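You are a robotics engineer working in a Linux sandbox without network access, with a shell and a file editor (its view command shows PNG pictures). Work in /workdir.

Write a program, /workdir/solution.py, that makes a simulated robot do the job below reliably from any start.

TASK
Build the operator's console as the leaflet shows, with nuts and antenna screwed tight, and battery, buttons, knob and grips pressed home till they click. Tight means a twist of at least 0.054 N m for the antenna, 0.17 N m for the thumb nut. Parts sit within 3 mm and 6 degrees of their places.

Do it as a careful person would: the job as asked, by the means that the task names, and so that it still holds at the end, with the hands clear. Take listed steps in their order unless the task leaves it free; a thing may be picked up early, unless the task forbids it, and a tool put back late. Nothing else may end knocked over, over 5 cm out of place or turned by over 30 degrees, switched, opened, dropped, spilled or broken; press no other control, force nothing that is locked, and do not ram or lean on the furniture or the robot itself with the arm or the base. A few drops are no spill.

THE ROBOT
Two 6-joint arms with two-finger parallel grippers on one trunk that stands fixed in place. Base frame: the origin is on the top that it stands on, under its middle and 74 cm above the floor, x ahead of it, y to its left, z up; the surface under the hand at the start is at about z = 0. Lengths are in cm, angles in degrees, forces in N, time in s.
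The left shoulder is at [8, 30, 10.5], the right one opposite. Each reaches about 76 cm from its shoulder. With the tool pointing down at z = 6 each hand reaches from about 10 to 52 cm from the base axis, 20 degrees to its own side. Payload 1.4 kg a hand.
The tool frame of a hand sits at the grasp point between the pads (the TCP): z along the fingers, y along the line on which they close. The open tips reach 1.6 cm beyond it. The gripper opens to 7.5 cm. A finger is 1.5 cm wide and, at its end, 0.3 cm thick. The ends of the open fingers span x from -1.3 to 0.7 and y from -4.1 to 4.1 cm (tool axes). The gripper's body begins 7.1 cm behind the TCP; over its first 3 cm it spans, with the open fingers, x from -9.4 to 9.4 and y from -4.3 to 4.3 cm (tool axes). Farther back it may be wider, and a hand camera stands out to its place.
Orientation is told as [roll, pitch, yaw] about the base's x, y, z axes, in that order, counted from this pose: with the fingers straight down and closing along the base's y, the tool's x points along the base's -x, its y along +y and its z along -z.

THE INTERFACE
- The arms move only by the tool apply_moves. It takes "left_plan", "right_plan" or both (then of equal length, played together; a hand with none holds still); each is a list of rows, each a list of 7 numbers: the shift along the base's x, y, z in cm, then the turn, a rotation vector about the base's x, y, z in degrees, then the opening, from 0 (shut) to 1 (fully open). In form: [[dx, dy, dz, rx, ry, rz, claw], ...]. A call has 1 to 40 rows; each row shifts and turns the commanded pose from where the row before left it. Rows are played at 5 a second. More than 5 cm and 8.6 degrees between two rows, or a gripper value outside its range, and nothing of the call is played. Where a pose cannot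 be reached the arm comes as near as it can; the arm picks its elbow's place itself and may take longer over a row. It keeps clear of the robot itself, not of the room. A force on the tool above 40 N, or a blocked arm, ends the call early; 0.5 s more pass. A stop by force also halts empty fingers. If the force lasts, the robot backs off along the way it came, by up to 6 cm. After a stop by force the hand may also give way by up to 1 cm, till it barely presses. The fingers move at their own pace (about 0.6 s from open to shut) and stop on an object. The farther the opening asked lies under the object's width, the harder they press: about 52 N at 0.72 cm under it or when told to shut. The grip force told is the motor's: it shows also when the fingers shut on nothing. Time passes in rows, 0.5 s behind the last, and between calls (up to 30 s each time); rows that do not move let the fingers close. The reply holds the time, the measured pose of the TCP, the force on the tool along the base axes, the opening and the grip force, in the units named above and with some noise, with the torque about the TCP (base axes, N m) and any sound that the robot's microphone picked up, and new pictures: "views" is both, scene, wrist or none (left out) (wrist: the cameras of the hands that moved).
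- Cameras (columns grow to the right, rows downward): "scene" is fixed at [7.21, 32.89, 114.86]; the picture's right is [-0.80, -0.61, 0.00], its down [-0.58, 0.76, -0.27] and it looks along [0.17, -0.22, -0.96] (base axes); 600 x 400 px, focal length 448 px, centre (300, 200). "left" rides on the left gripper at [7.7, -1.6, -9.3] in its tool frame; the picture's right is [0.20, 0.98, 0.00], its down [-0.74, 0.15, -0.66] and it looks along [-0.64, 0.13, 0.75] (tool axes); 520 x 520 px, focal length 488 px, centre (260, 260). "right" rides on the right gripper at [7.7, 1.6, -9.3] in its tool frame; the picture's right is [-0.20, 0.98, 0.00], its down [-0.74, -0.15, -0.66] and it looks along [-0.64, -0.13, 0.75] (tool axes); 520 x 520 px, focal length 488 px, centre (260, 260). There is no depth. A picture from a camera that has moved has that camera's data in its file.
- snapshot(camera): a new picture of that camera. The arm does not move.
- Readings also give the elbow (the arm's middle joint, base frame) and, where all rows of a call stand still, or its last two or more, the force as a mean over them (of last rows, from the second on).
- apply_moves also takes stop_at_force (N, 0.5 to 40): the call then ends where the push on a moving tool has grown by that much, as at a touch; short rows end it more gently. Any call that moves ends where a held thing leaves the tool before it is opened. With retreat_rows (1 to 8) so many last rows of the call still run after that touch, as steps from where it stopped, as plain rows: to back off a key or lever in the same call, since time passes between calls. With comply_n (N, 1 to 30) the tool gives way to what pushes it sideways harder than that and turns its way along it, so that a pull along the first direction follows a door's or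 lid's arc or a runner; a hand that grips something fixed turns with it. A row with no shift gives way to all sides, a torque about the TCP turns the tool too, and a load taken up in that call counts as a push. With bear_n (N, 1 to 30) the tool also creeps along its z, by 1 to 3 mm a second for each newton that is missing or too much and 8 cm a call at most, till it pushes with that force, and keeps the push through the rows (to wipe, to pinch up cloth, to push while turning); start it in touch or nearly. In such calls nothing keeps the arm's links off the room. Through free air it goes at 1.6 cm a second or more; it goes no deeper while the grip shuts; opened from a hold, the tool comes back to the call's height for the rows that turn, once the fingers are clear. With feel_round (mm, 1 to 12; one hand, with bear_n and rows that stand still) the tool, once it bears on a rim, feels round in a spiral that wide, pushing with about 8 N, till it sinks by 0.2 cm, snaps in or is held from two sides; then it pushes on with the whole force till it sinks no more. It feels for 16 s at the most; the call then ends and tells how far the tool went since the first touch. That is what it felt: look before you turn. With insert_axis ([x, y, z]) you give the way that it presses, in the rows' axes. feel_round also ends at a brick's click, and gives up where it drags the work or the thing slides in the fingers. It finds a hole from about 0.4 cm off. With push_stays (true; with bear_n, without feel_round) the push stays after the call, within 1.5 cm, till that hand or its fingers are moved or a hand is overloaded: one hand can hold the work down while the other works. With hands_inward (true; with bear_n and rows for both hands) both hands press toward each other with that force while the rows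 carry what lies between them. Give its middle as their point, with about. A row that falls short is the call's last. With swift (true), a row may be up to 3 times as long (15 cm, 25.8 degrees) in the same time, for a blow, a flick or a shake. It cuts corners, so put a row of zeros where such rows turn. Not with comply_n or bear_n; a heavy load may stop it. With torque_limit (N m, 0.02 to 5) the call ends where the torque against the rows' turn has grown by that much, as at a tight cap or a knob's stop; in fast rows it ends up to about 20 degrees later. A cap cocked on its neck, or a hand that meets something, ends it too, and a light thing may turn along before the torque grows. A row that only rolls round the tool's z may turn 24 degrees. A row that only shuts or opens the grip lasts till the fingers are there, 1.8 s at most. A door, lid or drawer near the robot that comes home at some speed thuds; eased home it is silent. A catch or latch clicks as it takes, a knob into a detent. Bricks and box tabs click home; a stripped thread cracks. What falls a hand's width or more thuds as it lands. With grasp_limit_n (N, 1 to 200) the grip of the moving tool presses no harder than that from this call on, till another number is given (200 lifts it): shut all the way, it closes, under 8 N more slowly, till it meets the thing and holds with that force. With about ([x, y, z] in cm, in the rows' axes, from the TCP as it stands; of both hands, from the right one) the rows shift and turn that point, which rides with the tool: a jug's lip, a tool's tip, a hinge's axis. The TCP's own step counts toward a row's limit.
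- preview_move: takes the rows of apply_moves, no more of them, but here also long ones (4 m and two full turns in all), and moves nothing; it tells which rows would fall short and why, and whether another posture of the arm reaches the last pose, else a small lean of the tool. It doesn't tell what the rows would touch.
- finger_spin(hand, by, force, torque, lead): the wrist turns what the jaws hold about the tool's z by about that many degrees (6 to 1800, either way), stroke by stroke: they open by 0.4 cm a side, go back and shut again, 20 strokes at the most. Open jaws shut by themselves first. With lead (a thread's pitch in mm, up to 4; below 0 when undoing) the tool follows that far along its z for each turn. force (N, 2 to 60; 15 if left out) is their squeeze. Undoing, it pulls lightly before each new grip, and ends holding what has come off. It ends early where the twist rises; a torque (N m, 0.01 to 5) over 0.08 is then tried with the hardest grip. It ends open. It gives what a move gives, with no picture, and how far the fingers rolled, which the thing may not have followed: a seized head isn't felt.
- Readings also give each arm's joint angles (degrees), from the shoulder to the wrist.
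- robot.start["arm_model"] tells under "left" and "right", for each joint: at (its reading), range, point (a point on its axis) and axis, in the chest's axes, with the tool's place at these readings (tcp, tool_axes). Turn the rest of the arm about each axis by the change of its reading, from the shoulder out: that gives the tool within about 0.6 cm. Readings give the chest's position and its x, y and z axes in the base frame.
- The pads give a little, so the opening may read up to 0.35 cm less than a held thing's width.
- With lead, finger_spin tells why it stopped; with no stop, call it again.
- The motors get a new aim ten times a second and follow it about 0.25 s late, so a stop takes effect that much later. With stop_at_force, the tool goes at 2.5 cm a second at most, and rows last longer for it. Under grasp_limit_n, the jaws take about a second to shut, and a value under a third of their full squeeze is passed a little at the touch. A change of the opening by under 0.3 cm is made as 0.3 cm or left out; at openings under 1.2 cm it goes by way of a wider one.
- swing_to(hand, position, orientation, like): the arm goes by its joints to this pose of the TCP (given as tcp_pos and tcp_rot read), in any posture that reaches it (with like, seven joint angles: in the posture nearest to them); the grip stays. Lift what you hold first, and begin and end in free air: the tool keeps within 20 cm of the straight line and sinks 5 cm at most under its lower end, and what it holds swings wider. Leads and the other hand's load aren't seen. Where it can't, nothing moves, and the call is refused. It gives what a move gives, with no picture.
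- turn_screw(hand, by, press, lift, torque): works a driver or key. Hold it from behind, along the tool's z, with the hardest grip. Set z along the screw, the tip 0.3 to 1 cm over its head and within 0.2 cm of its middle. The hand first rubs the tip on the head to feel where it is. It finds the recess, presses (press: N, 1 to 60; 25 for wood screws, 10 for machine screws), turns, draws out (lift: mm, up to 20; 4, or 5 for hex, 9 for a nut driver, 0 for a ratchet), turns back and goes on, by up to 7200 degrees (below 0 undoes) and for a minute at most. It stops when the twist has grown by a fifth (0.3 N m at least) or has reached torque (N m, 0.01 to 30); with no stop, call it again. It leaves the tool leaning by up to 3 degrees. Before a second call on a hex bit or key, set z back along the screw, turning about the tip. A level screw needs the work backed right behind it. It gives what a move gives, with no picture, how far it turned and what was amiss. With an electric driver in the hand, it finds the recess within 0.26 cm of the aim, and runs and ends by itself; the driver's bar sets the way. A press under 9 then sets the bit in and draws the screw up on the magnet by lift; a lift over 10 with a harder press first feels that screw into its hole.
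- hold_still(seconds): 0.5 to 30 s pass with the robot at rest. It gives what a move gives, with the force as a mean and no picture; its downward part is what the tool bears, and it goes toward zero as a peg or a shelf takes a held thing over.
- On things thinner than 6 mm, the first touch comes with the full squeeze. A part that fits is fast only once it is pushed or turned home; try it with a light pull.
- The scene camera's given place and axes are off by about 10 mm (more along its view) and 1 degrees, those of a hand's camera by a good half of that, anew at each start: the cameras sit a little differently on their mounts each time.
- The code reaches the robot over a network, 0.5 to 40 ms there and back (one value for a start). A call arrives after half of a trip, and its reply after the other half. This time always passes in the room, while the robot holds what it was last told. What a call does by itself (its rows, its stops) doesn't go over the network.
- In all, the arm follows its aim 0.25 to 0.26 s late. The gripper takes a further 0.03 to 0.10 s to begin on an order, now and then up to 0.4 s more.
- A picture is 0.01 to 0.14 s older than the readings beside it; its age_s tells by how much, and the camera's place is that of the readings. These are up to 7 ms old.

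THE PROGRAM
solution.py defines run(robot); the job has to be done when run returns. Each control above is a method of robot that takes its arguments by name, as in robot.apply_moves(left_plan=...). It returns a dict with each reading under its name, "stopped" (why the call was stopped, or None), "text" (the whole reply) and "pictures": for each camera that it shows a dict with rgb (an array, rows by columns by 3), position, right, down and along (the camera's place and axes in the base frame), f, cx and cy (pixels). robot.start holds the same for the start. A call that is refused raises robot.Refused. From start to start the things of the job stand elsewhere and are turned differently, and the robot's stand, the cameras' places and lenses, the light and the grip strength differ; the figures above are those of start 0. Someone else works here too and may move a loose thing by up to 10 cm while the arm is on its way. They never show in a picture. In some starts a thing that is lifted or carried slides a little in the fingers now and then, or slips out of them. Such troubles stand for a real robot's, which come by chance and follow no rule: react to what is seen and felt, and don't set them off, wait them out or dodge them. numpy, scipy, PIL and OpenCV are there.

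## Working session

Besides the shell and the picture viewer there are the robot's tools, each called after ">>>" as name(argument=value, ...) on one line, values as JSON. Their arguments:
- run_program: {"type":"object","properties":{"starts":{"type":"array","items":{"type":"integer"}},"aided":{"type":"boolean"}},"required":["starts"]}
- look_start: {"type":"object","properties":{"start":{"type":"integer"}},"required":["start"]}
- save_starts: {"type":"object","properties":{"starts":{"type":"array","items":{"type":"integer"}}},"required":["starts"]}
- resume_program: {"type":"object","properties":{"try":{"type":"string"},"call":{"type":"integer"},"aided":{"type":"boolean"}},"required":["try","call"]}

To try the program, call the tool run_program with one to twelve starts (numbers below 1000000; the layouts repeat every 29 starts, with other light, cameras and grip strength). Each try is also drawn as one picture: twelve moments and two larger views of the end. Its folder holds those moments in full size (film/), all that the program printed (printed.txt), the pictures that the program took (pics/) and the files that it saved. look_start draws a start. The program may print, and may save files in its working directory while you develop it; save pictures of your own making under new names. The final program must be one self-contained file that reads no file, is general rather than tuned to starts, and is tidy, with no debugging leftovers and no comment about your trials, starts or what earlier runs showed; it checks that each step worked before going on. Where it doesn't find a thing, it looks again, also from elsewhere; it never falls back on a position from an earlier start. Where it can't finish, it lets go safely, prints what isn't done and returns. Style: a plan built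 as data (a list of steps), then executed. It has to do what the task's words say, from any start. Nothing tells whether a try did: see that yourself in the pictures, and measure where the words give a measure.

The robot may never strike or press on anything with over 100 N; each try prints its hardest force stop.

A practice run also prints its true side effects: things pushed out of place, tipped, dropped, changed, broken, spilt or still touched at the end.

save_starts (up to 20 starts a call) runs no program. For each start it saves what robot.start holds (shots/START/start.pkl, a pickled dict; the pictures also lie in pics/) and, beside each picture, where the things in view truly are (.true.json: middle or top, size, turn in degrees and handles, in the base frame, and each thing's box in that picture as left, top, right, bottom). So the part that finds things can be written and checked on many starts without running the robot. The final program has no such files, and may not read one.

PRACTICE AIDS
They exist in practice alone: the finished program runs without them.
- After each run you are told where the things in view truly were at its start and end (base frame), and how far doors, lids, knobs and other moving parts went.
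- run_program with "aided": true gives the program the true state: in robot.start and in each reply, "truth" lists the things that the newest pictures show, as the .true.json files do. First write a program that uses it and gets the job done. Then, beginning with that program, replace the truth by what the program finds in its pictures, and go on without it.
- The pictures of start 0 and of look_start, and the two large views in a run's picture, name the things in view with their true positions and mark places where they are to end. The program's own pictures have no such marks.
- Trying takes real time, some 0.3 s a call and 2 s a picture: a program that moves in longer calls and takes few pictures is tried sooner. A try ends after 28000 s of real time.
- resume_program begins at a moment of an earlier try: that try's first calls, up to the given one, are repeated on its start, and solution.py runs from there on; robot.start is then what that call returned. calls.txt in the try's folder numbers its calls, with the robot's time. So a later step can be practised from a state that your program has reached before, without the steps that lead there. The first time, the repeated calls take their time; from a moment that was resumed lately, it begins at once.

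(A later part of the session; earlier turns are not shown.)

```bash
cd /workdir; cat src/a_geom.py src/b_parts.py src/d_arm.py
```

```text
from collections import namedtuple
from contextlib import suppress
from functools import cached_property

import cv2
import numpy as np
from scipy.spatial import ConvexHull
from scipy.spatial.transform import Rotation

cv2.setNumThreads(1)


# ----------------------------------------------------------------------------------------------
# Poses: 4 x 4 matrices, lengths in cm, angles in degrees
# ----------------------------------------------------------------------------------------------

DOWN = np.diag([-1.0, 1.0, -1.0])
UP = np.array([0.0, 0.0, 1.0])


def turn(vector):
    return Rotation.from_rotvec(np.radians(vector)).as_matrix()


def turn_of(matrix):
    return np.degrees(Rotation.from_matrix(matrix[:3, :3]).as_rotvec())


def pose(place=(0, 0, 0), axes=None, yaw=0.0):
    result = np.eye(4)
    result[:3, :3] = turn([0, 0, yaw]) if axes is None else axes
    result[:3, 3] = place
    return result


def nudge(step):
    """The pose that a small step (shift, then turn) stands for."""
    return pose(step[:3], turn(step[3:]))


def step_of(frame):
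    return np.r_[frame[:3, 3], turn_of(frame)]


def inv(frame):
    return pose(-frame[:3, :3].T @ frame[:3, 3], frame[:3, :3].T)


def carry(frame, points):
    return np.asarray(points, float) @ frame[:3, :3].T + frame[:3, 3]


def transfer(frame, about):
    """The matrix that turns a small step in the axes of about into the same motion in the axes of frame."""
    between = inv(frame) @ about
    axes = between[:3, :3]
    return np.block([[axes, np.radians(np.cross(between[:3, 3], axes.T)).T], [np.zeros((3, 3)), axes]])


def yaw_of(frame):
    return np.degrees(np.arctan2(frame[1, 0] - frame[0, 1], frame[0, 0] + frame[1, 1]))


def tilt_of(frame):
    return np.degrees(np.arccos(np.clip(frame[2, 2], -1, 1)))


def wrap(angle, period=360.0):
    return (angle + period / 2) % period - period / 2


def norm(vector):
    return float(np.linalg.norm(vector))


def unit(vectors):
    return vectors / (np.linalg.norm(vectors, axis=-1, keepdims=True) + 1e-12)


# ----------------------------------------------------------------------------------------------
# Shapes: unions of convex solids, each a stack of rings with a colour
# ----------------------------------------------------------------------------------------------

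def stack(colour, outlines, heights, at=(0, 0)):
    rings = [np.c_[np.add(outline, at), np.full(len(outline), z)] for outline, z in zip(outlines, heights)]
    return np.array(rings), colour


def circle(radius, sides=24):
    angles = (np.arange(sides) + 0.5) * 2 * np.pi / sides
    return np.c_[np.cos(angles), np.sin(angles)] * radius * (1 + 3.29 / sides ** 2)


def oblong(length, width, corner=0.0):
    signs = np.array([[1, 1], [-1, 1], [-1, -1], [1, -1]])
    centres = signs * [length / 2 - corner, width / 2 - corner]
    if not corner:
        return centres
    angles = np.radians(90 * np.arange(4)[:, None] + np.linspace(0, 90, 6))
    return (centres[:, None] + corner * np.stack([np.cos(angles), np.sin(angles)], -1)).reshape(-1, 2)


def block(colour, length, width, z0, z1, at=(0, 0), corner=0.0):
    return stack(colour, [oblong(length, width, corner)] * 2, [z0, z1], at)


def lathe(colour, *profile, at=(0, 0)):
    """A turned solid from (radius, height) pairs."""
    return stack(colour, [circle(radius) for radius, _ in profile], [z for _, z in profile], at)


def rod(colour, radius, z0, z1, at=(0, 0)):
    return lathe(colour, (radius, z0), (radius, z1), at=at)


def dome(radius, base, height, start=0):
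    return [(radius * np.cos(angle), base + height * np.sin(angle)) for angle in np.radians(np.arange(start, 81, 16))]


def moved(solids, frame):
    return [(carry(frame, rings), colour) for rings, colour in solids]


class Shape:
    """The corners, faces and edges of a list of solids."""

    def __init__(self, solids):
        self.solids = solids
        corners, planes, edges, self.spans = [], [], [], []
        for rings, _ in solids:
            points = rings.reshape(-1, 3)
            first, face = sum(map(len, corners)), sum(map(len, planes))
            hull = ConvexHull(points)
            faces, number = np.unique(hull.equations.round(5) + 0.0, axis=0, return_inverse=True)
            number = number.ravel()
            found = np.vstack([np.c_[np.delete(hull.simplices, k, 1), number, number[hull.neighbors[:, k]]]
                               for k in range(3)])
            found = found[found[:, 2] < found[:, 3]]
            if norm(rings[-1].mean(0) - rings[0].mean(0)) < 0.03:
                found = found[found[:, :2].min(1) >= rings.shape[1]]
            edges.append(found + [first, first, face, face])
            corners.append(points)
            planes.append(faces)
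            self.spans.append((first, face, face + len(faces)))
        self.corners, self.edges, planes = np.vstack(corners), np.vstack(edges), np.vstack(planes)
        self.normals, self.offsets = planes[:, :3], -planes[:, 3]
        self.sharp = (self.normals[self.edges[:, 2]] * self.normals[self.edges[:, 3]]).sum(1) < 0.8
        self.colours = np.array([colour for _, colour in solids], float)
        self.middle = (self.corners.min(0) + self.corners.max(0)) / 2
        self.size = norm(np.ptp(self.corners, axis=0))
# ----------------------------------------------------------------------------------------------
# The things on the table. The console's axes: x to the operator's right, y to the back, z up
# ----------------------------------------------------------------------------------------------

TABLE, SHADE, HOLE = (85, 112, 132), (44, 58, 70), (12, 12, 12)
BLACK, RUBBER, WHITE, PAPER = (29, 31, 32), (58, 63, 64), (150, 154, 152), (160, 163, 160)
GREY, LIP, BEIGE, STEEL, TIN = (102, 104, 102), (126, 128, 127), (133, 133, 122), (100, 118, 130), (118, 117, 110)
GREEN, YELLOW, BLUE, RED, ORANGE = (26, 82, 44), (152, 122, 20), (27, 62, 122), (128, 32, 29), (140, 65, 23)
BRASS, KNURL, RESIN, SCREEN, LIME = (114, 86, 19), (76, 76, 42), (17, 46, 26), (79, 93, 77), (115, 142, 12)

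FLOOR, STANDOFF, POCKET, RIM, FACE, STEM, STUD, STICK = 0.7, 1.2, 1.5, 4.0, 4.4, 5.3, 5.4, 7.9
STICKS = [(-8.0, -4.0), (8.0, -4.0)]
STUDS = [(-10.8, 0.6), (10.8, 0.6)]
PINS = [(4.2, 1.8), (-4.2, -1.5)]
KEYS = {"green": (GREEN, (-4.05, -4.3)), "yellow": (YELLOW, (-1.35, -4.3)),
        "blue": (BLUE, (1.35, -4.3)), "white": (WHITE, (4.05, -4.3))}
BATTERY, RADIO, DIAL, STOP = (-8.0, 4.2), (7.8, 4.4), (-2.8, 4.5), (2.6, 4.4)
PAINT = 0.004


def ring(colour, outer, inner, middle, z, at):
    return [rod(colour, outer, z, z + PAINT, at), rod(middle, inner, z, z + 2 * PAINT, at)]


def peg(colour, radius, z0, z1, at=(0, 0)):
    return lathe(colour, (radius, z0), (radius, z1 - 0.19), (radius - 0.09, z1), at=at)


def pocket(length, width, at):
    solids = []
    for side in range(4):
        span, breadth = (width, length) if side % 2 else (length, width)
        foot, top = (oblong(0.167, breadth + 0.11) + [span / 2 + gap, 0] for gap in (0.175, 0.27))
        wall = [stack(GREY, [foot, top], [FLOOR, POCKET]), stack(LIP, [top, top], [POCKET, POCKET + PAINT])]
        solids += moved(wall, pose([*at, 0], yaw=90 * side))
    return solids


def case_solids():
    outer, inner = oblong(25, 15, 0.8), oblong(24.2, 14.2)
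    corners = (outer[2::6] + outer[3::6]) / 2
    solids = [block(GREY, 24.2, 14.2, 0, FLOOR)]
    for side in range(4):
        after = (side + 1) % 4
        wall = [corners[side], *np.roll(outer, -6 * side, 0)[3:9], corners[after], inner[after], inner[side]]
        solids.append(stack(BEIGE, [wall, wall], [0, RIM]))
    for at in STICKS:
        solids += pocket(3.4, 3.4, at)
    solids += pocket(3.6, 2.8, RADIO) + pocket(4.4, 2.8, BATTERY)
    solids.append(block(RED, 0.87, 2.55, FLOOR, FLOOR + 0.04, (-9.59, 4.2)))
    solids += [rod(LIP, 0.38, FLOOR, STANDOFF, (x, y)) for x in (-4.2, 4.2) for y in (-5.4, 5.4)]
    solids += [rod(LIP, 0.47, FLOOR, STANDOFF, at) for at in PINS]
    for at in STUDS:
        solids += [rod(GREY, 0.63, FLOOR, RIM, at), rod(WHITE, 0.29, RIM, STUD, at)]
    return solids + moved([block(ORANGE, 20, 1.36, 0, PAINT, (0, 2.11))], pose([0, -7.5, 0], turn([90, 0, 0])))


def board_solids():
    solids = [block(RESIN, 10.4, 12.2, 0, 0.2), block(BLACK, 2.2, 1.95, 0.2, 1.4)]
    solids += [block(WHITE, 0.23, 2.0, 0.2, 2.0, (0.44 * fin - 1.1, 0)) for fin in range(6)]
    for at in PINS:
        solids += ring(BRASS, 0.54, 0.34, SHADE, 0.2, at)
    for at in [at for _, at in KEYS.values()] + [DIAL, STOP]:
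        size = 1.97 if at == STOP else 1.36
        solids += [block(BLACK, size, size, 0.2, 2.16, at), peg(STEEL if at == DIAL else WHITE, 0.3, 2.16, 4.1, at)]
    return solids


def panel_solids():
    solids = [block(BLACK, 25, 15, 0, 0.4, corner=0.8), block(BLACK, 5.55, 2.38, 0.4, 1.81),
              block(SCREEN, 4.83, 1.67, 1.81, 1.81 + PAINT), rod(SHADE, 0.62, 0.4, 0.4 + PAINT, RADIO)]
    for colour, at in KEYS.values():
        solids += ring(colour, 1.228, 0.955, BLACK, 0.4, at)
    solids += ring(WHITE, 1.56, 1.38, BLACK, 0.4, DIAL) + ring(YELLOW, 2.236, 0.836, BLACK, 0.4, STOP)
    solids += [rod(SHADE, 1.03, 0.4, 0.4 + PAINT, at) for at in STICKS]
    return solids + [rod(HOLE, 0.335, 0.4, 0.4 + PAINT, at) for at in STUDS]


def leaflet_solids():
    sheet = [block(PAPER, 42, 29.7, -0.3, 0, (0, 14.85)), block(BLACK, 11.2, 7.9, 0, PAINT, (12, 5.1))]
    return moved(sheet, pose([0, 0, 0.5], turn([58, 0, 0])))


class Kind:
    """A sort of thing: its looks, the turn after which it looks the same, and how it is gripped.

    level is the height at which the pads take it; widths are its sizes there along its y and x.
    bulk stands for it where the hand has to keep clear of it. A soft thing gives in the grip and is held gently.
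    tight is the twist (N m) to which a thing has to be screwed.
    """

    def __init__(self, name, solids, period=0, level=None, widths=(), count=1, bulk=None, soft=False, tight=0.0):
        self.name, self.shape, self.period, self.count = name, Shape(solids), period, count
        self.level, self.widths, self.soft, self.tight = level, widths, soft, tight
        self.bulk = bulk or [solid for solid in solids if np.ptp(solid[0].reshape(-1, 3), axis=0).min() > 0.1]
        self.palette = np.unique(self.shape.colours, axis=0)

    def pinched(self, opening):
        """Its shape between the fingers."""
        share = np.clip((opening + 0.1) / self.widths[0], 0.5, 1)
        return Shape(moved(self.shape.solids, np.diag([1, share, 1, 1]))) if self.soft else self.shape


KINDS = {kind.name: kind for kind in [
    Kind("case", case_solids(), 360),
    Kind("leaflet", leaflet_solids(), 360,
         bulk=[block(PAPER, 43, 18 - y, 0, 3 + 1.75 * y, (0, 8.7 + y / 2)) for y in np.arange(0, 15, 1.5)]),
    Kind("ball in its dish", [lathe(LIME, *dome(3.3, 4.0, 3.3, -48))],
         bulk=[rod(BLACK, 7.4, 0, 2.7), rod(LIME, 3.7, 0, 7.7)]),
    Kind("face panel", panel_solids(), 360, 1.3, (2.38, 5.55)),
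    Kind("circuit board", board_solids(), 360, 1.25, (2.0, 2.43)),
    Kind("joystick module", [block(BLACK, 3.4, 3.4, 0, 2.3), lathe(WHITE, (1.22, 2.3), (1.08, 2.85)),
                             peg(STEEL, 0.3, 2.85, 7.2)], 90, 1.85, (3.4, 3.4), count=2),
    Kind("radio module", [block(RESIN, 3.6, 2.8, 0, 0.42), block(STEEL, 3.59, 2.79, 0.42, 2.15),
                          block(TIN, 3.59, 2.79, 2.15, 2.15 + PAINT), rod(BRASS, 0.405, 2.15, 4.0),
                          peg(BRASS, 0.32, 4.0, 4.6)], 180, 1.8, (2.8, 3.6)),
    Kind("battery", [block(BLUE, 4.4, 2.8, 0, 2.35), block(RED, 1.04, 2.8, 2.35, 2.35 + PAINT, (-1.68, 0))]
         + [block(WHITE, *bar, 2.35, 2.35 + 2 * PAINT, (-1.7, 0)) for bar in ((0.75, 0.26), (0.26, 0.75))],
         360, 1.85, (2.8, 4.4)),
    Kind("antenna", [rod(KNURL, 0.7, 0, 1.79), lathe(BLACK, (0.58, 1.79), (0.485, 5.9), (0.29, 6.2))],
         level=1.2, widths=(1.4,), tight=0.054),
    Kind("dust boot", [rod((44, 48, 51), 1.7, 0, 0.79), rod((55, 59, 62), 1.255, 0.79, 1.31),
                       rod((70, 74, 76), 0.8, 1.31, 1.83), rod(HOLE, 0.33, 1.83, 1.83 + PAINT)],
         level=0.8, widths=(3.4,), count=2, soft=True),
    Kind("stop button", [rod((60, 14, 14), 0.9, 0, 1.02),
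                         lathe(RED, (1.59, 1.02), (1.59, 1.86), (1.27, 2.16), (0.87, 2.42), (0.4, 2.58))],
         level=1.3, widths=(3.2,)),
    Kind("ball grip", [lathe(ORANGE, (0.82, 0), *dome(1.34, 1.38, 1.36, -32))], level=1.4, widths=(2.7,), count=2),
    Kind("dial knob", [lathe(STEEL, (1.1, 0), (0.995, 1.8)), rod(TIN, 0.987, 1.8, 1.8 + PAINT)],
         level=1.1, widths=(2.2,)),
    Kind("thumb nut", [rod(KNURL, 0.62, 0, 0.4), rod(KNURL, 1.08, 0.4, 1.5), *ring(BRASS, 1.08, 0.313, HOLE, 1.5, (0, 0))],
         level=1.05, widths=(2.2,), count=2, tight=0.17),
    *[Kind(name + " button", [lathe(colour, (0.9, 0), (0.84, 1.39))], level=1.0, widths=(1.8,))
      for name, (colour, _) in KEYS.items()]]}

# One finger in the tool's frame, ring by ring from the tip, when the gripper is shut.
FINGER = np.array([[[0.63, 0.0, 1.6], [-0.41, 0.0, 1.55], [-0.16, 0.15, 1.55], [0.695, 0.27, 1.61]],
                   [[0.724, 0.0, 0.1], [-1.59, 0.0, 0.26], [-1.34, 0.15, 0.26], [0.7, 0.75, -1.08]],
                   [[0.647, 0.126, -2.0], [-2.61, 0.07, -0.85], [-2.36, 0.22, -0.85], [0.728, 1.1, -2.0]],
                   [[0.847, 0.385, -5.9], [-5.13, 0.24, -3.64], [-4.88, 0.39, -3.64], [0.69, 2.42, -5.09]],
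                   [[0.7, 0.6, -7.5], [-9.4, 0.4, -5.0], [-9.2, 1.0, -5.0], [0.18, 2.44, -7.5]]])
PAD = np.array([0.0, 0.0, 1.0])
WIDEST = 7.5


def fingers(opening):
    return Shape([(((FINGER + [0, opening / 2, 0]) * [1, side, 1])[first:first + 2], BLACK)
                  for side in (1, -1) for first in range(4)])
# ----------------------------------------------------------------------------------------------
# Arms: kinematics, and joint commands that allow for friction
# ----------------------------------------------------------------------------------------------

JOINTS = [0, 1, 3, 4, 5, 6]
STIFFNESS = np.radians([80.0, 80.0, 80.0, 10.0, 10.0, 10.0])
MASSES = np.triu(np.tile([1.4, 1.0, 0.45, 0.4, 0.7], (6, 1)), -1)
SAG = np.array([0.0, 0.04, 0.0, 0.5, 0.7, 0.0])
PLAY = np.array([0.15, 0.03, 0.0, 0.06, 0.1, 0.17])
MOUNTS = {"left": nudge(np.array([7.73, -1.63, -9.33, -34.32, -27.97, 74.70])),
          "right": nudge(np.array([7.73, 1.63, -9.33, -29.48, -36.25, 96.82]))}


class Chain:
    """The joints of one arm. All methods take one posture or an array of them."""

    def __init__(self, model, chest):
        self.rest, self.range = np.array(model["at"])[JOINTS], np.array(model["range"])[JOINTS]
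        self.pivots, self.axes = np.array(model["point"])[JOINTS] + chest, unit(np.array(model["axis"])[JOINTS])
        self.tool = pose(np.add(model["tcp"], chest), turn(turn_of(np.array(model["tool_axes"]).T)))
        self.twists = np.zeros((6, 4, 4))
        self.twists[:, :3, :3] = np.cross(np.eye(3), self.axes[:, None])
        self.twists[:, :3, 3] = np.cross(self.pivots, self.axes)

    def links(self, q):
        """The tool's pose, and a point on and the direction of each joint's axis."""
        angles = np.radians(q - self.rest)[..., None, None]
        frames = np.eye(4) + np.sin(angles) * self.twists + (1 - np.cos(angles)) * (self.twists @ self.twists)
        for joint in range(1, 6):
            frames[..., joint, :, :] = frames[..., joint - 1, :, :] @ frames[..., joint, :, :]
        pivots = (frames[..., :3, :3] @ self.pivots[:, :, None])[..., 0] + frames[..., :3, 3]
        return frames[..., 5, :, :] @ self.tool, pivots, (frames[..., :3, :3] @ self.axes[:, :, None])[..., 0]

    def place(self, q):
        return self.links(q)[0]

    def solve(self, goal, q, rounds=25):
        """The posture nearest to q that puts the tool at the goal, and by how much it misses."""
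        q = np.broadcast_to(q, goal.shape[:-2] + (6,)).copy()
        for _ in range(rounds):
            tool, pivots, axes = self.links(q)
            rest = goal[..., :3, :3] @ tool[..., :3, :3].swapaxes(-1, -2)
            twist = (rest - rest.swapaxes(-1, -2))[..., [2, 0, 1], [1, 2, 0]]
            twist = unit(twist) * np.arctan2(np.linalg.norm(twist, axis=-1), np.einsum("...ii", rest) - 1)[..., None]
            error = np.concatenate([goal[..., :3, 3] - tool[..., :3, 3], 20 * twist], -1)
            if np.abs(error).max() < 1e-4:
                break
            slopes = np.concatenate([np.cross(axes, tool[..., None, :3, 3] - pivots), 20 * axes], -1)
            step = np.linalg.solve(slopes @ slopes.swapaxes(-1, -2) + 0.3 * np.eye(6), slopes @ error[..., None])
            step = np.degrees(step[..., 0])
            q += step * np.minimum(1, 25 / (np.abs(step).max(-1, keepdims=True) + 1e-9))
        return q, np.abs(error).max(-1)

    def margin(self, q):
        return np.minimum(q - self.range[:, 0], self.range[:, 1] - q).min(-1)

    def motions(self, q, point):
        """How a degree of each joint shifts a point of the tool and turns the tool."""
        tool, pivots, axes = self.links(q)
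        return np.c_[np.radians(np.cross(axes, carry(tool, point) - pivots)), axes]

    def torques(self, q, point, force):
        """What a force (N) at a point means for each joint (N m)."""
        _, pivots, axes = self.links(q)
        return (axes * np.cross(point - pivots, force)).sum(-1) / 100

    def weight(self, q):
        """The torques with which the arm's own weight loads its joints."""
        tool, pivots, axes = self.links(q)
        hand = tool[..., None, :3, :] @ [1.0, 0.0, -10.0, 1.0]
        centres = np.concatenate([(pivots[..., 1:3, :] + pivots[..., 2:4, :]) / 2, pivots[..., 4:, :], hand], -2)
        moments = MASSES @ centres - MASSES.sum(1)[:, None] * pivots
        return (axes * np.cross(moments, -0.0981 * UP)).sum(-1)

    def drag(self, q):
        """How far each joint trails its command."""
        return np.array([0.42, 0.35, 0.4, 0.75, 0.8, 0.9]) + [0, 0.11, 0.12, 0, 0, 0] * np.abs(self.weight(q))
```

```bash
cd /workdir; cat src/f_hand.py src/g_paths.py
```

```text
NOTCH = 6.0


class Trouble(Exception):
    """Something did not go as planned; the step is taken up again from what is seen."""


class Arm:
    """One arm. Postures are angles of its links, as they would read without the play of the gears."""

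    def __init__(self, robot, world, name):
        self.robot, self.world, self.name = robot, world, name
        self.side = 1 if name == "left" else -1
        self.chain = Chain(robot.start["arm_model"][name], np.array(robot.start["chest position"]))
        self.slots = np.arange(len(ARM_DOUBT)) + (name == "right") * len(ARM_DOUBT)
        self.gain, self.mounted = np.float32([0.87, 0.94, 1.03]), False
        self.pinching = self.held = self.hold = self.felt = self.link = None
        self.lag, self.claw, self.clicked = np.zeros((2, 6)), 1.0, False
        self.read(robot.start)
        self.aim = self.q.copy()

    def read(self, reply):
        axes = Rotation.from_euler("xyz", reply[self.name + "_tcp_rot"], degrees=True).as_matrix() @ DOWN
        angles = np.array(reply[self.name + "_joint angles"])[JOINTS]
        self.q = self.chain.solve(pose(reply[self.name + "_tcp_pos"], axes), angles)[0]
        self.link = self.q if self.link is None else np.clip(self.link, self.q - PLAY, self.q + PLAY)
        self.opening, self.reply = reply[self.name + "_opening"], reply
        self.clicked |= any(sound in str(reply.get("heard")) for sound in ("snap", "click"))
        return reply

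    def error(self, q):
        state = self.world.state[self.slots]
        return state[OFFSETS] + state[SLACK] + SAG * self.chain.weight(q)

    def true(self, q):
        return q + self.error(q)

    def stand(self):
        return nudge(self.world.state[self.slots[STAND]])

    def mount(self):
        return MOUNTS[self.name] @ nudge(self.world.state[self.slots[MOUNT]])

    def tool(self, q=None):
        return self.stand() @ self.chain.place(self.true(self.link if q is None else q))

    def camera(self):
        return self.tool() @ self.mount()

    def grip(self):
        """The pose of what the hand holds, in the tool's frame."""
        return self.mount() @ pose(self.felt) @ self.hold

    def posture(self, goal, near=None):
        """The postures that bring the tool to the goals, and how far they stay from the joints' limits."""
        goal = inv(self.stand()) @ goal
        if near is None:
            away = goal[..., :2, 3] - self.chain.pivots[0, :2]
            near = np.tile([0.0, 15, 85, 65, 90, 0], away.shape[:-1] + (1,))
            near[..., 0] = -np.degrees(np.arctan2(away[..., 1], away[..., 0]))
            near[..., 5] = wrap(np.degrees(np.arctan2(-goal[..., 0, 1], goal[..., 1, 1])) + near[..., 0])
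        q, miss = self.chain.solve(goal, near)
        q = wrap(q - self.error(q))
        return q, np.where(miss < 0.02, self.chain.margin(q), -10)

    def play(self, aims, **options):
        """Commands these joint angles, one for each row or more where they lie too far apart."""
        ends = np.array([self.aim, *aims])
        counts = np.ceil(1.08 * strides(self.chain.place(ends))).clip(1).astype(int)
        aims = np.vstack([ends[:1], *(np.linspace(a, b, count + 1)[1:] for a, b, count in zip(ends, ends[1:], counts))])
        rows = rows_of(self.chain.place(aims), self.claw)
        for first in range(0, len(rows), 40):
            reply = self.robot.apply_moves(**{self.name + "_plan": rows[first:first + 40]}, **options)
            self.aim = aims[min(first + 40, len(rows))]
            self.read(reply)
            if reply["stopped"] or "out of reach" in reply["text"]:
                note("STOPPED", [v for k, v in reply.items() if "out of reach" in k])  #dbg
                self.sync()
                raise Trouble(reply["stopped"] or "the arm cannot get there")
        return reply

    def lead(self, q, way):
        """How far the command has to lead a link that is to move this way."""
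        return way * (self.chain.drag(q) + PLAY + np.where(way > 0, self.lag[0], self.lag[1]))

    def move(self, path, pace=0.9, free=True, **options):
        """Moves through postures at a share of full speed and eases into the last."""
        path = np.array([self.link, *path])
        fine = np.vstack([path[:1], *(np.linspace(a, b, 9)[1:] for a, b in zip(path, path[1:]))])
        marks = np.r_[0, np.cumsum(strides(self.chain.place(fine)) + 1e-6)] / pace
        count = int(np.ceil(marks[-1] + 1))
        left = np.arange(count)[::-1]
        left = np.where(left < 2, left ** 2 / 3, left - 0.9).clip(0, marks[-1])
        rows = np.array([np.interp(marks[-1] - left, marks, joint) for joint in fine.T]).T
        return self.follow(rows, free, **options)

    def follow(self, rows, free=True, extra=0.0, **options):
        """Plays one posture a row. Joints that are to stay are left to their friction."""
        aims, link, turned, offset, way = [], self.link, self.link, self.aim - self.link, np.zeros(6)
        for row in rows:
            moving = np.abs(row - link) > 0.06
            turned = np.where(moving & (np.sign(row - link) != way), link, turned)
            way, link = np.where(moving, np.sign(row - link), way), np.where(moving, row, link)
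            aims.append(row + np.where(way == 0, 0.7 * offset, self.lead(row, way)))
        self.link = turned
        reply = self.play(np.array(aims) + extra, **options)
        late = way * (link - self.link) * (np.abs(link - turned) > 0.45)
        note("    late", late, "way", way.astype(int))  #dbg
        if free:
            self.lag += 0.2 * np.clip(late, -0.5, 0.5) * [way > 0, way < 0]
        return reply

    def height(self, point, q=None):
        return carry(self.tool(q), point)[2]

    def ascent(self, q, point):
        """The joints' turns that raise a point of the tool by a centimetre: the shoulder's alone, unless it is near."""
        motions = self.chain.motions(self.true(q), point)
        share = np.clip((0.85 + unit(motions[1, :3])[2]) / 0.15, 0, 1)
        way = -(1 - share) * np.eye(6)[1] / norm(motions[1, :3]) + share * np.linalg.solve(motions.T, np.eye(6)[2])
        return way / (way @ motions[:, 2])

    def lowered(self, q, point, height):
        """The posture in which a point of the tool has been brought to this height."""
        for _ in range(4):
            q = q + np.clip(height - self.height(point, q), -3, 3) * self.ascent(q, point)
        return q

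    def miss(self, goal, point, lever):
        """By how much, across and in yaw at the end of a lever, lowering the shoulder would miss the goal."""
        tool = self.tool(self.lowered(self.link, point, carry(goal, point)[2]))
        yaw = turn_of(goal[:3, :3] @ tool[:3, :3].T)[2]
        return np.r_[(carry(goal, point) - carry(tool, point))[:2], np.radians(yaw) * lever]

    def trim(self, goal, point, lever, tolerance):
        """Takes out a small miss with the wrist. A joint cannot creep, so for a short step it backs off first."""
        joints = [3, 4, 5] if lever else [3, 4]
        for _ in range(4):
            miss = self.miss(goal, point, lever)
            note("   trim", miss * 10)  #dbg
            if norm(miss) < tolerance:
                return
            motions = self.chain.motions(self.true(self.link), point)
            motions -= motions[:, 2:3] * (self.ascent(self.link, point) @ motions)
            effects = (motions[joints][:, [0, 1, 5]] * [1, 1, np.radians(lever)]).T
            step = np.zeros(6)
            step[joints] = np.linalg.lstsq(effects, miss, rcond=0.03)[0].clip(-3, 3)
            sizes = np.abs(step[joints]) * np.linalg.norm(effects, axis=0)
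            step[joints] *= sizes >= min(0.55 * tolerance, sizes.max())
            run = np.sign(step) * np.maximum(np.abs(step), 0.8)
            self.follow([self.link + step - share * run for share in (1, 1, 0.5, 0.15, 0)])

    def load(self, q, point, force):
        """How far the joints have to be commanded beyond a posture to bear down with a force."""
        return self.chain.torques(self.true(q), carry(self.chain.place(self.true(q)), point), -force * UP) / STIFFNESS

    def sink(self, point, height, force=0.0, **options):
        """Brings a point of the tool to a height with the shoulder alone, ready to bear on what it meets."""
        landing = self.lowered(self.link, point, height)
        landing[1] += self.load(landing, point, force)[1]
        count = int(abs(self.height(point) - self.height(point, landing)) / 0.3) + 2
        return self.follow(np.linspace(self.link, landing, count + 1)[1:], not force, **options)

    def settle(self, point, height, **options):
        """Lowers a point of the tool to a height in free air, again where the shoulder stuck or overshot."""
        aim = height
        for tries in (4, 3, 2, 1, 0):
            reply = self.sink(point, aim, **options)
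            error = self.height(point) - height
            note("   settle", error)  #dbg
            if abs(error) < (0.18 if tries else 0.4):
                return reply
            aim = np.clip(aim - 0.6 * error, height - 0.6, height + 0.6)
            if error < 0:
                self.sink(point, height + 1)
        raise Trouble("the hand does not get down")

    def push(self, point, depth, force, **options):
        """Goes straight down by depth and then bears on a point of the tool with a growing force."""
        q = self.posture(pose(-depth * UP) @ self.tool(), self.link)[0]
        load = self.load(q, point, force)
        load += np.clip(q - self.link + load, -1, 1) * self.chain.drag(q)
        if depth > 0.5:
            self.follow(np.linspace(self.link, q, int(depth / 0.35) + 3)[1:], False)
        return self.play(np.linspace(self.aim, q + load, int(force / 6) + 3)[1:], **options)

    def orbit(self, tool, axis, way):
        """The postures of a tool that turns one way about an upright axis, as far as it can."""
        yaws = way * np.arange(0, 241, NOTCH)
        near = self.link + np.outer(yaws, np.eye(6)[5])
        postures, margins = self.posture(np.array([pose(axis, yaw=yaw) @ pose(-axis) @ tool for yaw in yaws]), near)
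        usable = ((margins[1:] > 4) | (np.diff(margins) > 0)) & (np.abs(np.diff(postures, axis=0)).max(1) < 2 * NOTCH)
        return postures[:1 + np.append(usable, False).argmin()]

    def relax(self, **options):
        return self.play(np.linspace(self.aim, self.q, 4)[1:], **options)

    def sync(self):
        """Makes the commanded pose known again, after a stop or after the robot has moved by itself."""
        frame = self.chain.place(self.q)
        angles = Rotation.from_matrix(frame[:3, :3] @ DOWN).as_euler("xyz", degrees=True)
        self.aim = self.q.copy()
        self.read(self.robot.swing_to(hand=self.name, position=frame[:3, 3].tolist(), orientation=angles.tolist(),
                                      like=np.insert(self.q, 2, 0).tolist()))

    def spread(self, opening):
        self.claw, self.pinching = float(np.clip(opening / WIDEST, 0, 1)), None
        return self.play([self.aim], grasp_limit_n=200)

    def pinch(self, thing):
        self.claw, self.pinching = 0.0, thing
        self.play([self.aim], grasp_limit_n=7 if thing.kind.soft else 200)
        if thing.kind.soft:
            self.play([self.aim] * 3)


def rows_of(frames, claw):
    return [[*map(float, b[:3, 3] - a[:3, 3]), *map(float, turn_of(b[:3, :3] @ a[:3, :3].T)), float(min(claw, 1))]
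            for a, b in zip(frames, frames[1:])]


def strides(frames):
    """The steps between poses, in units of the longest row."""
    shifts = np.linalg.norm(np.diff(frames[:, :3, 3], axis=0), axis=1)
    turns = np.degrees(np.arccos(np.clip(((frames[1:, :3, :3] * frames[:-1, :3, :3]).sum((1, 2)) - 1) / 2, -1, 1)))
    return np.maximum(shifts / 5, turns / 8.6)
# ----------------------------------------------------------------------------------------------
# Room to move: the hand as a cloud of balls, everything else as upright boxes with round corners
# ----------------------------------------------------------------------------------------------

PARK = np.array([0.0, -38.0, 112.0, 82.0, 90.0, 0.0])
CRUISE = 8.5
TRUNK = [[0, 0, 0, 5.5, 5.5, 5.5, -1, 13], [0, 0, 0, 4, 4, 4, -1, 200],
         *([6, y, 0, 4, 10.5, 0.5, -1, 2.5] for y in (-30, 30)), *([6.5, y, 0, 5.5, 5.5, 5.5, -1, 16] for y in (-30, 30))]


def between(a, b, spacing):
    return np.linspace(a, b, int(np.linalg.norm(np.subtract(b, a), axis=-1).max() / spacing) + 2)


def finger_cloud():
    rings = np.vstack([between(a, b, 0.9)[:-1] for a, b in zip(FINGER, FINGER[1:])])
    return np.vstack([between(ring[a], ring[b], 0.7) for ring in rings for a, b in ((0, 1), (3, 2))])


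def body_cloud():
    under = [(x, y, -7.9, 0.8) for x in np.linspace(-8.7, 8.7, 14) for y in np.linspace(-3.7, 3.7, 7)]
    sides = [(x, y, -10.5, 2.3) for x in np.linspace(-7.6, 7.9, 6) for y in (-2.5, 2.5)]
    return np.array(under + sides + [(-4.4, 0, -14, 5.5)])


FINGER_CLOUD, BODY_CLOUD = finger_cloud(), body_cloud()


def hand_cloud(opening):
    one = np.c_[FINGER_CLOUD + [0, opening / 2, 0], np.zeros(len(FINGER_CLOUD))]
    return np.vstack([one, one * [1, -1, 1, 1], BODY_CLOUD])


def part_cloud(kind, frame):
    """The sides and the underside of a part."""
    points = []
    for rings, _ in kind.bulk:
        rings = rings[:, ::2] if rings.shape[1] > 12 and np.ptp(rings[0], axis=0).max() < 5 else rings
        lines = [*zip(rings[0], rings[-1]), *zip(rings[0], np.roll(rings[0], 1, 0)), *zip(rings[0], rings[0, ::-1])]
        points += [between(a, b, 1.0) for a, b in lines]
    points = np.unique((np.vstack(points) / 0.3).round(), axis=0) * 0.3
    return np.c_[carry(frame, points), np.zeros(len(points))]


def boxes_of(kind, ground, rest):
    """Rows of x, y, yaw, half length, half width, corner radius, bottom and top."""
    rows = []
    for rings, _ in kind.bulk:
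        points = carry(rest, rings.reshape(-1, 3))
        low, high = points.min(0), points.max(0)
        half, middle = (high - low)[:2] / 2, (high + low) / 2
        corner = (half.sum() - np.abs(points - middle)[:, :2].sum(1).max()) / (2 - np.sqrt(2))
        rows.append([*carry(ground, middle)[:2], yaw_of(ground), *half, min(corner, *half), -1, high[2]])
    return rows


class Room:
    """What an arm has to keep clear of."""

    def __init__(self, arm, wall, but=None):
        self.arm, world = arm, arm.world
        self.boxes = [*TRUNK, [0, wall + 50, 0, 200, 50, 0, -1, 200], [8, -30 * arm.side, 0, 22, 7, 5, 14, 50]]
        for thing in world.things:
            if thing.known and thing is not but:
                self.boxes += boxes_of(thing.kind, world.ground(thing), thing.rest)

    def gaps(self, balls, table=True, boxes=None):
        """How far each ball (x, y, z, radius) stays from everything, up to 3 cm."""
        flat = balls.reshape(-1, 4).astype(np.float32)
        x, y, z, radius = np.ascontiguousarray(flat.T)
        gaps = np.minimum(z - radius, 3) if table else np.full(len(z), 3.0)
        low, high = (flat[:, :3] - flat[:, 3:]).min(0) - 3, (flat[:, :3] + flat[:, 3:]).max(0) + 3
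        for cx, cy, yaw, length, width, corner, bottom, top in boxes or self.boxes:
            cos, sin = np.cos(np.radians(yaw)), np.sin(np.radians(yaw))
            dx, dy = abs(cos) * length + abs(sin) * width, abs(sin) * length + abs(cos) * width
            if cx + dx < low[0] or cx - dx > high[0] or cy + dy < low[1] or cy - dy > high[1] or top < low[2]:
                continue
            near = np.flatnonzero((np.abs(x - cx) - radius < dx + 3) & (np.abs(y - cy) - radius < dy + 3)
                                  & (z - radius < top + 3))
            u = np.abs((x[near] - cx) * cos + (y[near] - cy) * sin) - length + corner
            v = np.abs((y[near] - cy) * cos - (x[near] - cx) * sin) - width + corner
            side = np.hypot(u.clip(0), v.clip(0)) + np.maximum(u, v).clip(None, 0) - corner
            over = np.maximum(z[near] - top, bottom - z[near])
            gap = np.hypot(side.clip(0), over.clip(0)) + np.maximum(side, over).clip(None, 0)
            gaps[near] = np.minimum(gaps[near], gap - radius[near])
        return gaps.reshape(balls.shape[:-1])

    def balls(self, postures, cloud):
        tool, pivots, _ = self.arm.chain.links(self.arm.true(postures))
        tool, pivots = self.arm.stand() @ tool, carry(self.arm.stand(), pivots)
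        points = cloud[:, :3] @ tool[:, :3, :3].swapaxes(1, 2) + tool[:, None, :3, 3]
        points = np.concatenate([points, pivots[:, 2:5], (pivots[:, 2:3] + pivots[:, 3:4]) / 2], 1)
        radii = np.broadcast_to(np.r_[cloud[:, 3], 6, 5, 4.5, 5][:, None], points.shape[:2] + (1,))
        return np.concatenate([points, radii], 2)

    def clearance(self, postures, cloud, table=True):
        return self.gaps(self.balls(postures, cloud), table).min(1) if len(postures) else np.zeros(0)

    def retreat(self, tools, rise):
        """The shifts that take tools up by rise and, close to the arm's foot, away from that between the jaws."""
        away = (tools[..., :3, 3] - self.arm.chain.pivots[0]) * [1, 1, 0]
        free = unit(np.cross(tools[..., :3, 1], UP))
        run = np.clip(17 - np.linalg.norm(away, axis=-1, keepdims=True), 0, max(rise - 1.5, 0))
        return UP * rise + run * free * (free * unit(away)).sum(-1, keepdims=True)

    def permits(self, tool, opening):
        """Asks the robot whether it finds the way down to a pose near its own body clear, with a little to spare."""
        arm = self.arm
        gaps = np.array([[6, 30], [6, -30], [0, 0]]) - tool[:2, 3]
        gap = min(gaps, key=norm)
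        if norm(gap) > 20:
            return True
        down = self.column(arm.posture(pose([*0.6 * unit(gap), -0.2]) @ tool)[0], 7)[::-1]
        frames = arm.chain.place(np.vstack([np.linspace(arm.aim, down[0], 5)[:-1], down]))
        return "fall short" not in arm.robot.preview_move(**{arm.name + "_plan": rows_of(frames, opening / WIDEST)})["text"]

    def column(self, q, height):
        """Postures above q, a centimetre apart; where the wrist is at its end the tool tips over."""
        arm, count = self.arm, int(np.ceil(max(height, 0.01)))
        tool = arm.tool(q)
        goals = np.array([pose(self.retreat(tool, rise)) @ tool for rise in np.linspace(0, height, count + 1)])
        postures, margins = arm.posture(goals, q)
        postures[0] = q
        for number in range(1, count + 1):
            if margins[number] < 2 or np.abs(postures[number] - postures[number - 1]).max() > 9:
                postures[number], margins[number + 1:] = postures[number - 1], 0
                slopes = arm.chain.motions(postures[number], PAD)[:3, :3]
                shift = goals[number, :3, 3] - goals[number - 1, :3, 3]
                postures[number, :3] += np.linalg.solve(slopes @ slopes.T + 3e-4 * np.eye(3), slopes @ shift)
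        return postures

    def route(self, start, goal, cloud, level=0.0):
        """A way up, across and down again, as low as it can be but not under level; None if there is none."""
        lows = [(ball[:, 2] - ball[:, 3]).min() for ball in self.balls(np.array([start, goal]), cloud)]
        for top in np.arange(max(level, min(lows)), max(22, min(lows) + 1), 1.5):
            up, down = self.column(start, max(top - lows[0], 0)), self.column(goal, max(top - lows[1], 0))
            count = int(4 * strides(self.arm.chain.place(np.linspace(up[-1], down[-1], 6))).sum()) + 2
            across = np.linspace(up[-1], down[-1], min(count, 60))
            balls = self.balls(across, cloud)
            if (balls[..., 2] - balls[..., 3]).min() > level - 0.5 and self.gaps(balls).min() > 1.2:
                return [*up[1:], *down[::-1]]
        return None

    def viewpoint(self, spot, distance):
        """A posture from which the hand's camera looks down on a spot as steeply as it can."""
        arm = self.arm
        views = [(slant, turn([0, 0, bearing]) @ turn([0, slant, 0]) @ turn([0, 0, roll]) @ DOWN)
                 for slant in (0, 12, 24, 36) for bearing in range(0, 360 if slant else 1, 45)
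                 for roll in range(0, 360, 30)]
        cameras = np.array([pose(spot - axes @ [0, -0.08 * distance, distance], axes) for _, axes in views])
        postures, margins = arm.posture(cameras @ inv(arm.mount()))
        costs = np.array([slant for slant, _ in views]) + 0.08 * np.abs(postures - arm.link).max(1)
        usable = np.flatnonzero(margins > 4)
        balls = self.balls(postures[usable], hand_cloud(WIDEST)[::3]) if len(usable) else np.zeros((0, 1, 4))
        usable = usable[(self.gaps(balls).min(1) > 2.9) & (balls[..., 2].min(1) > CRUISE)] if len(usable) else usable
        return postures[usable[costs[usable].argmin()]] if len(usable) else None
```

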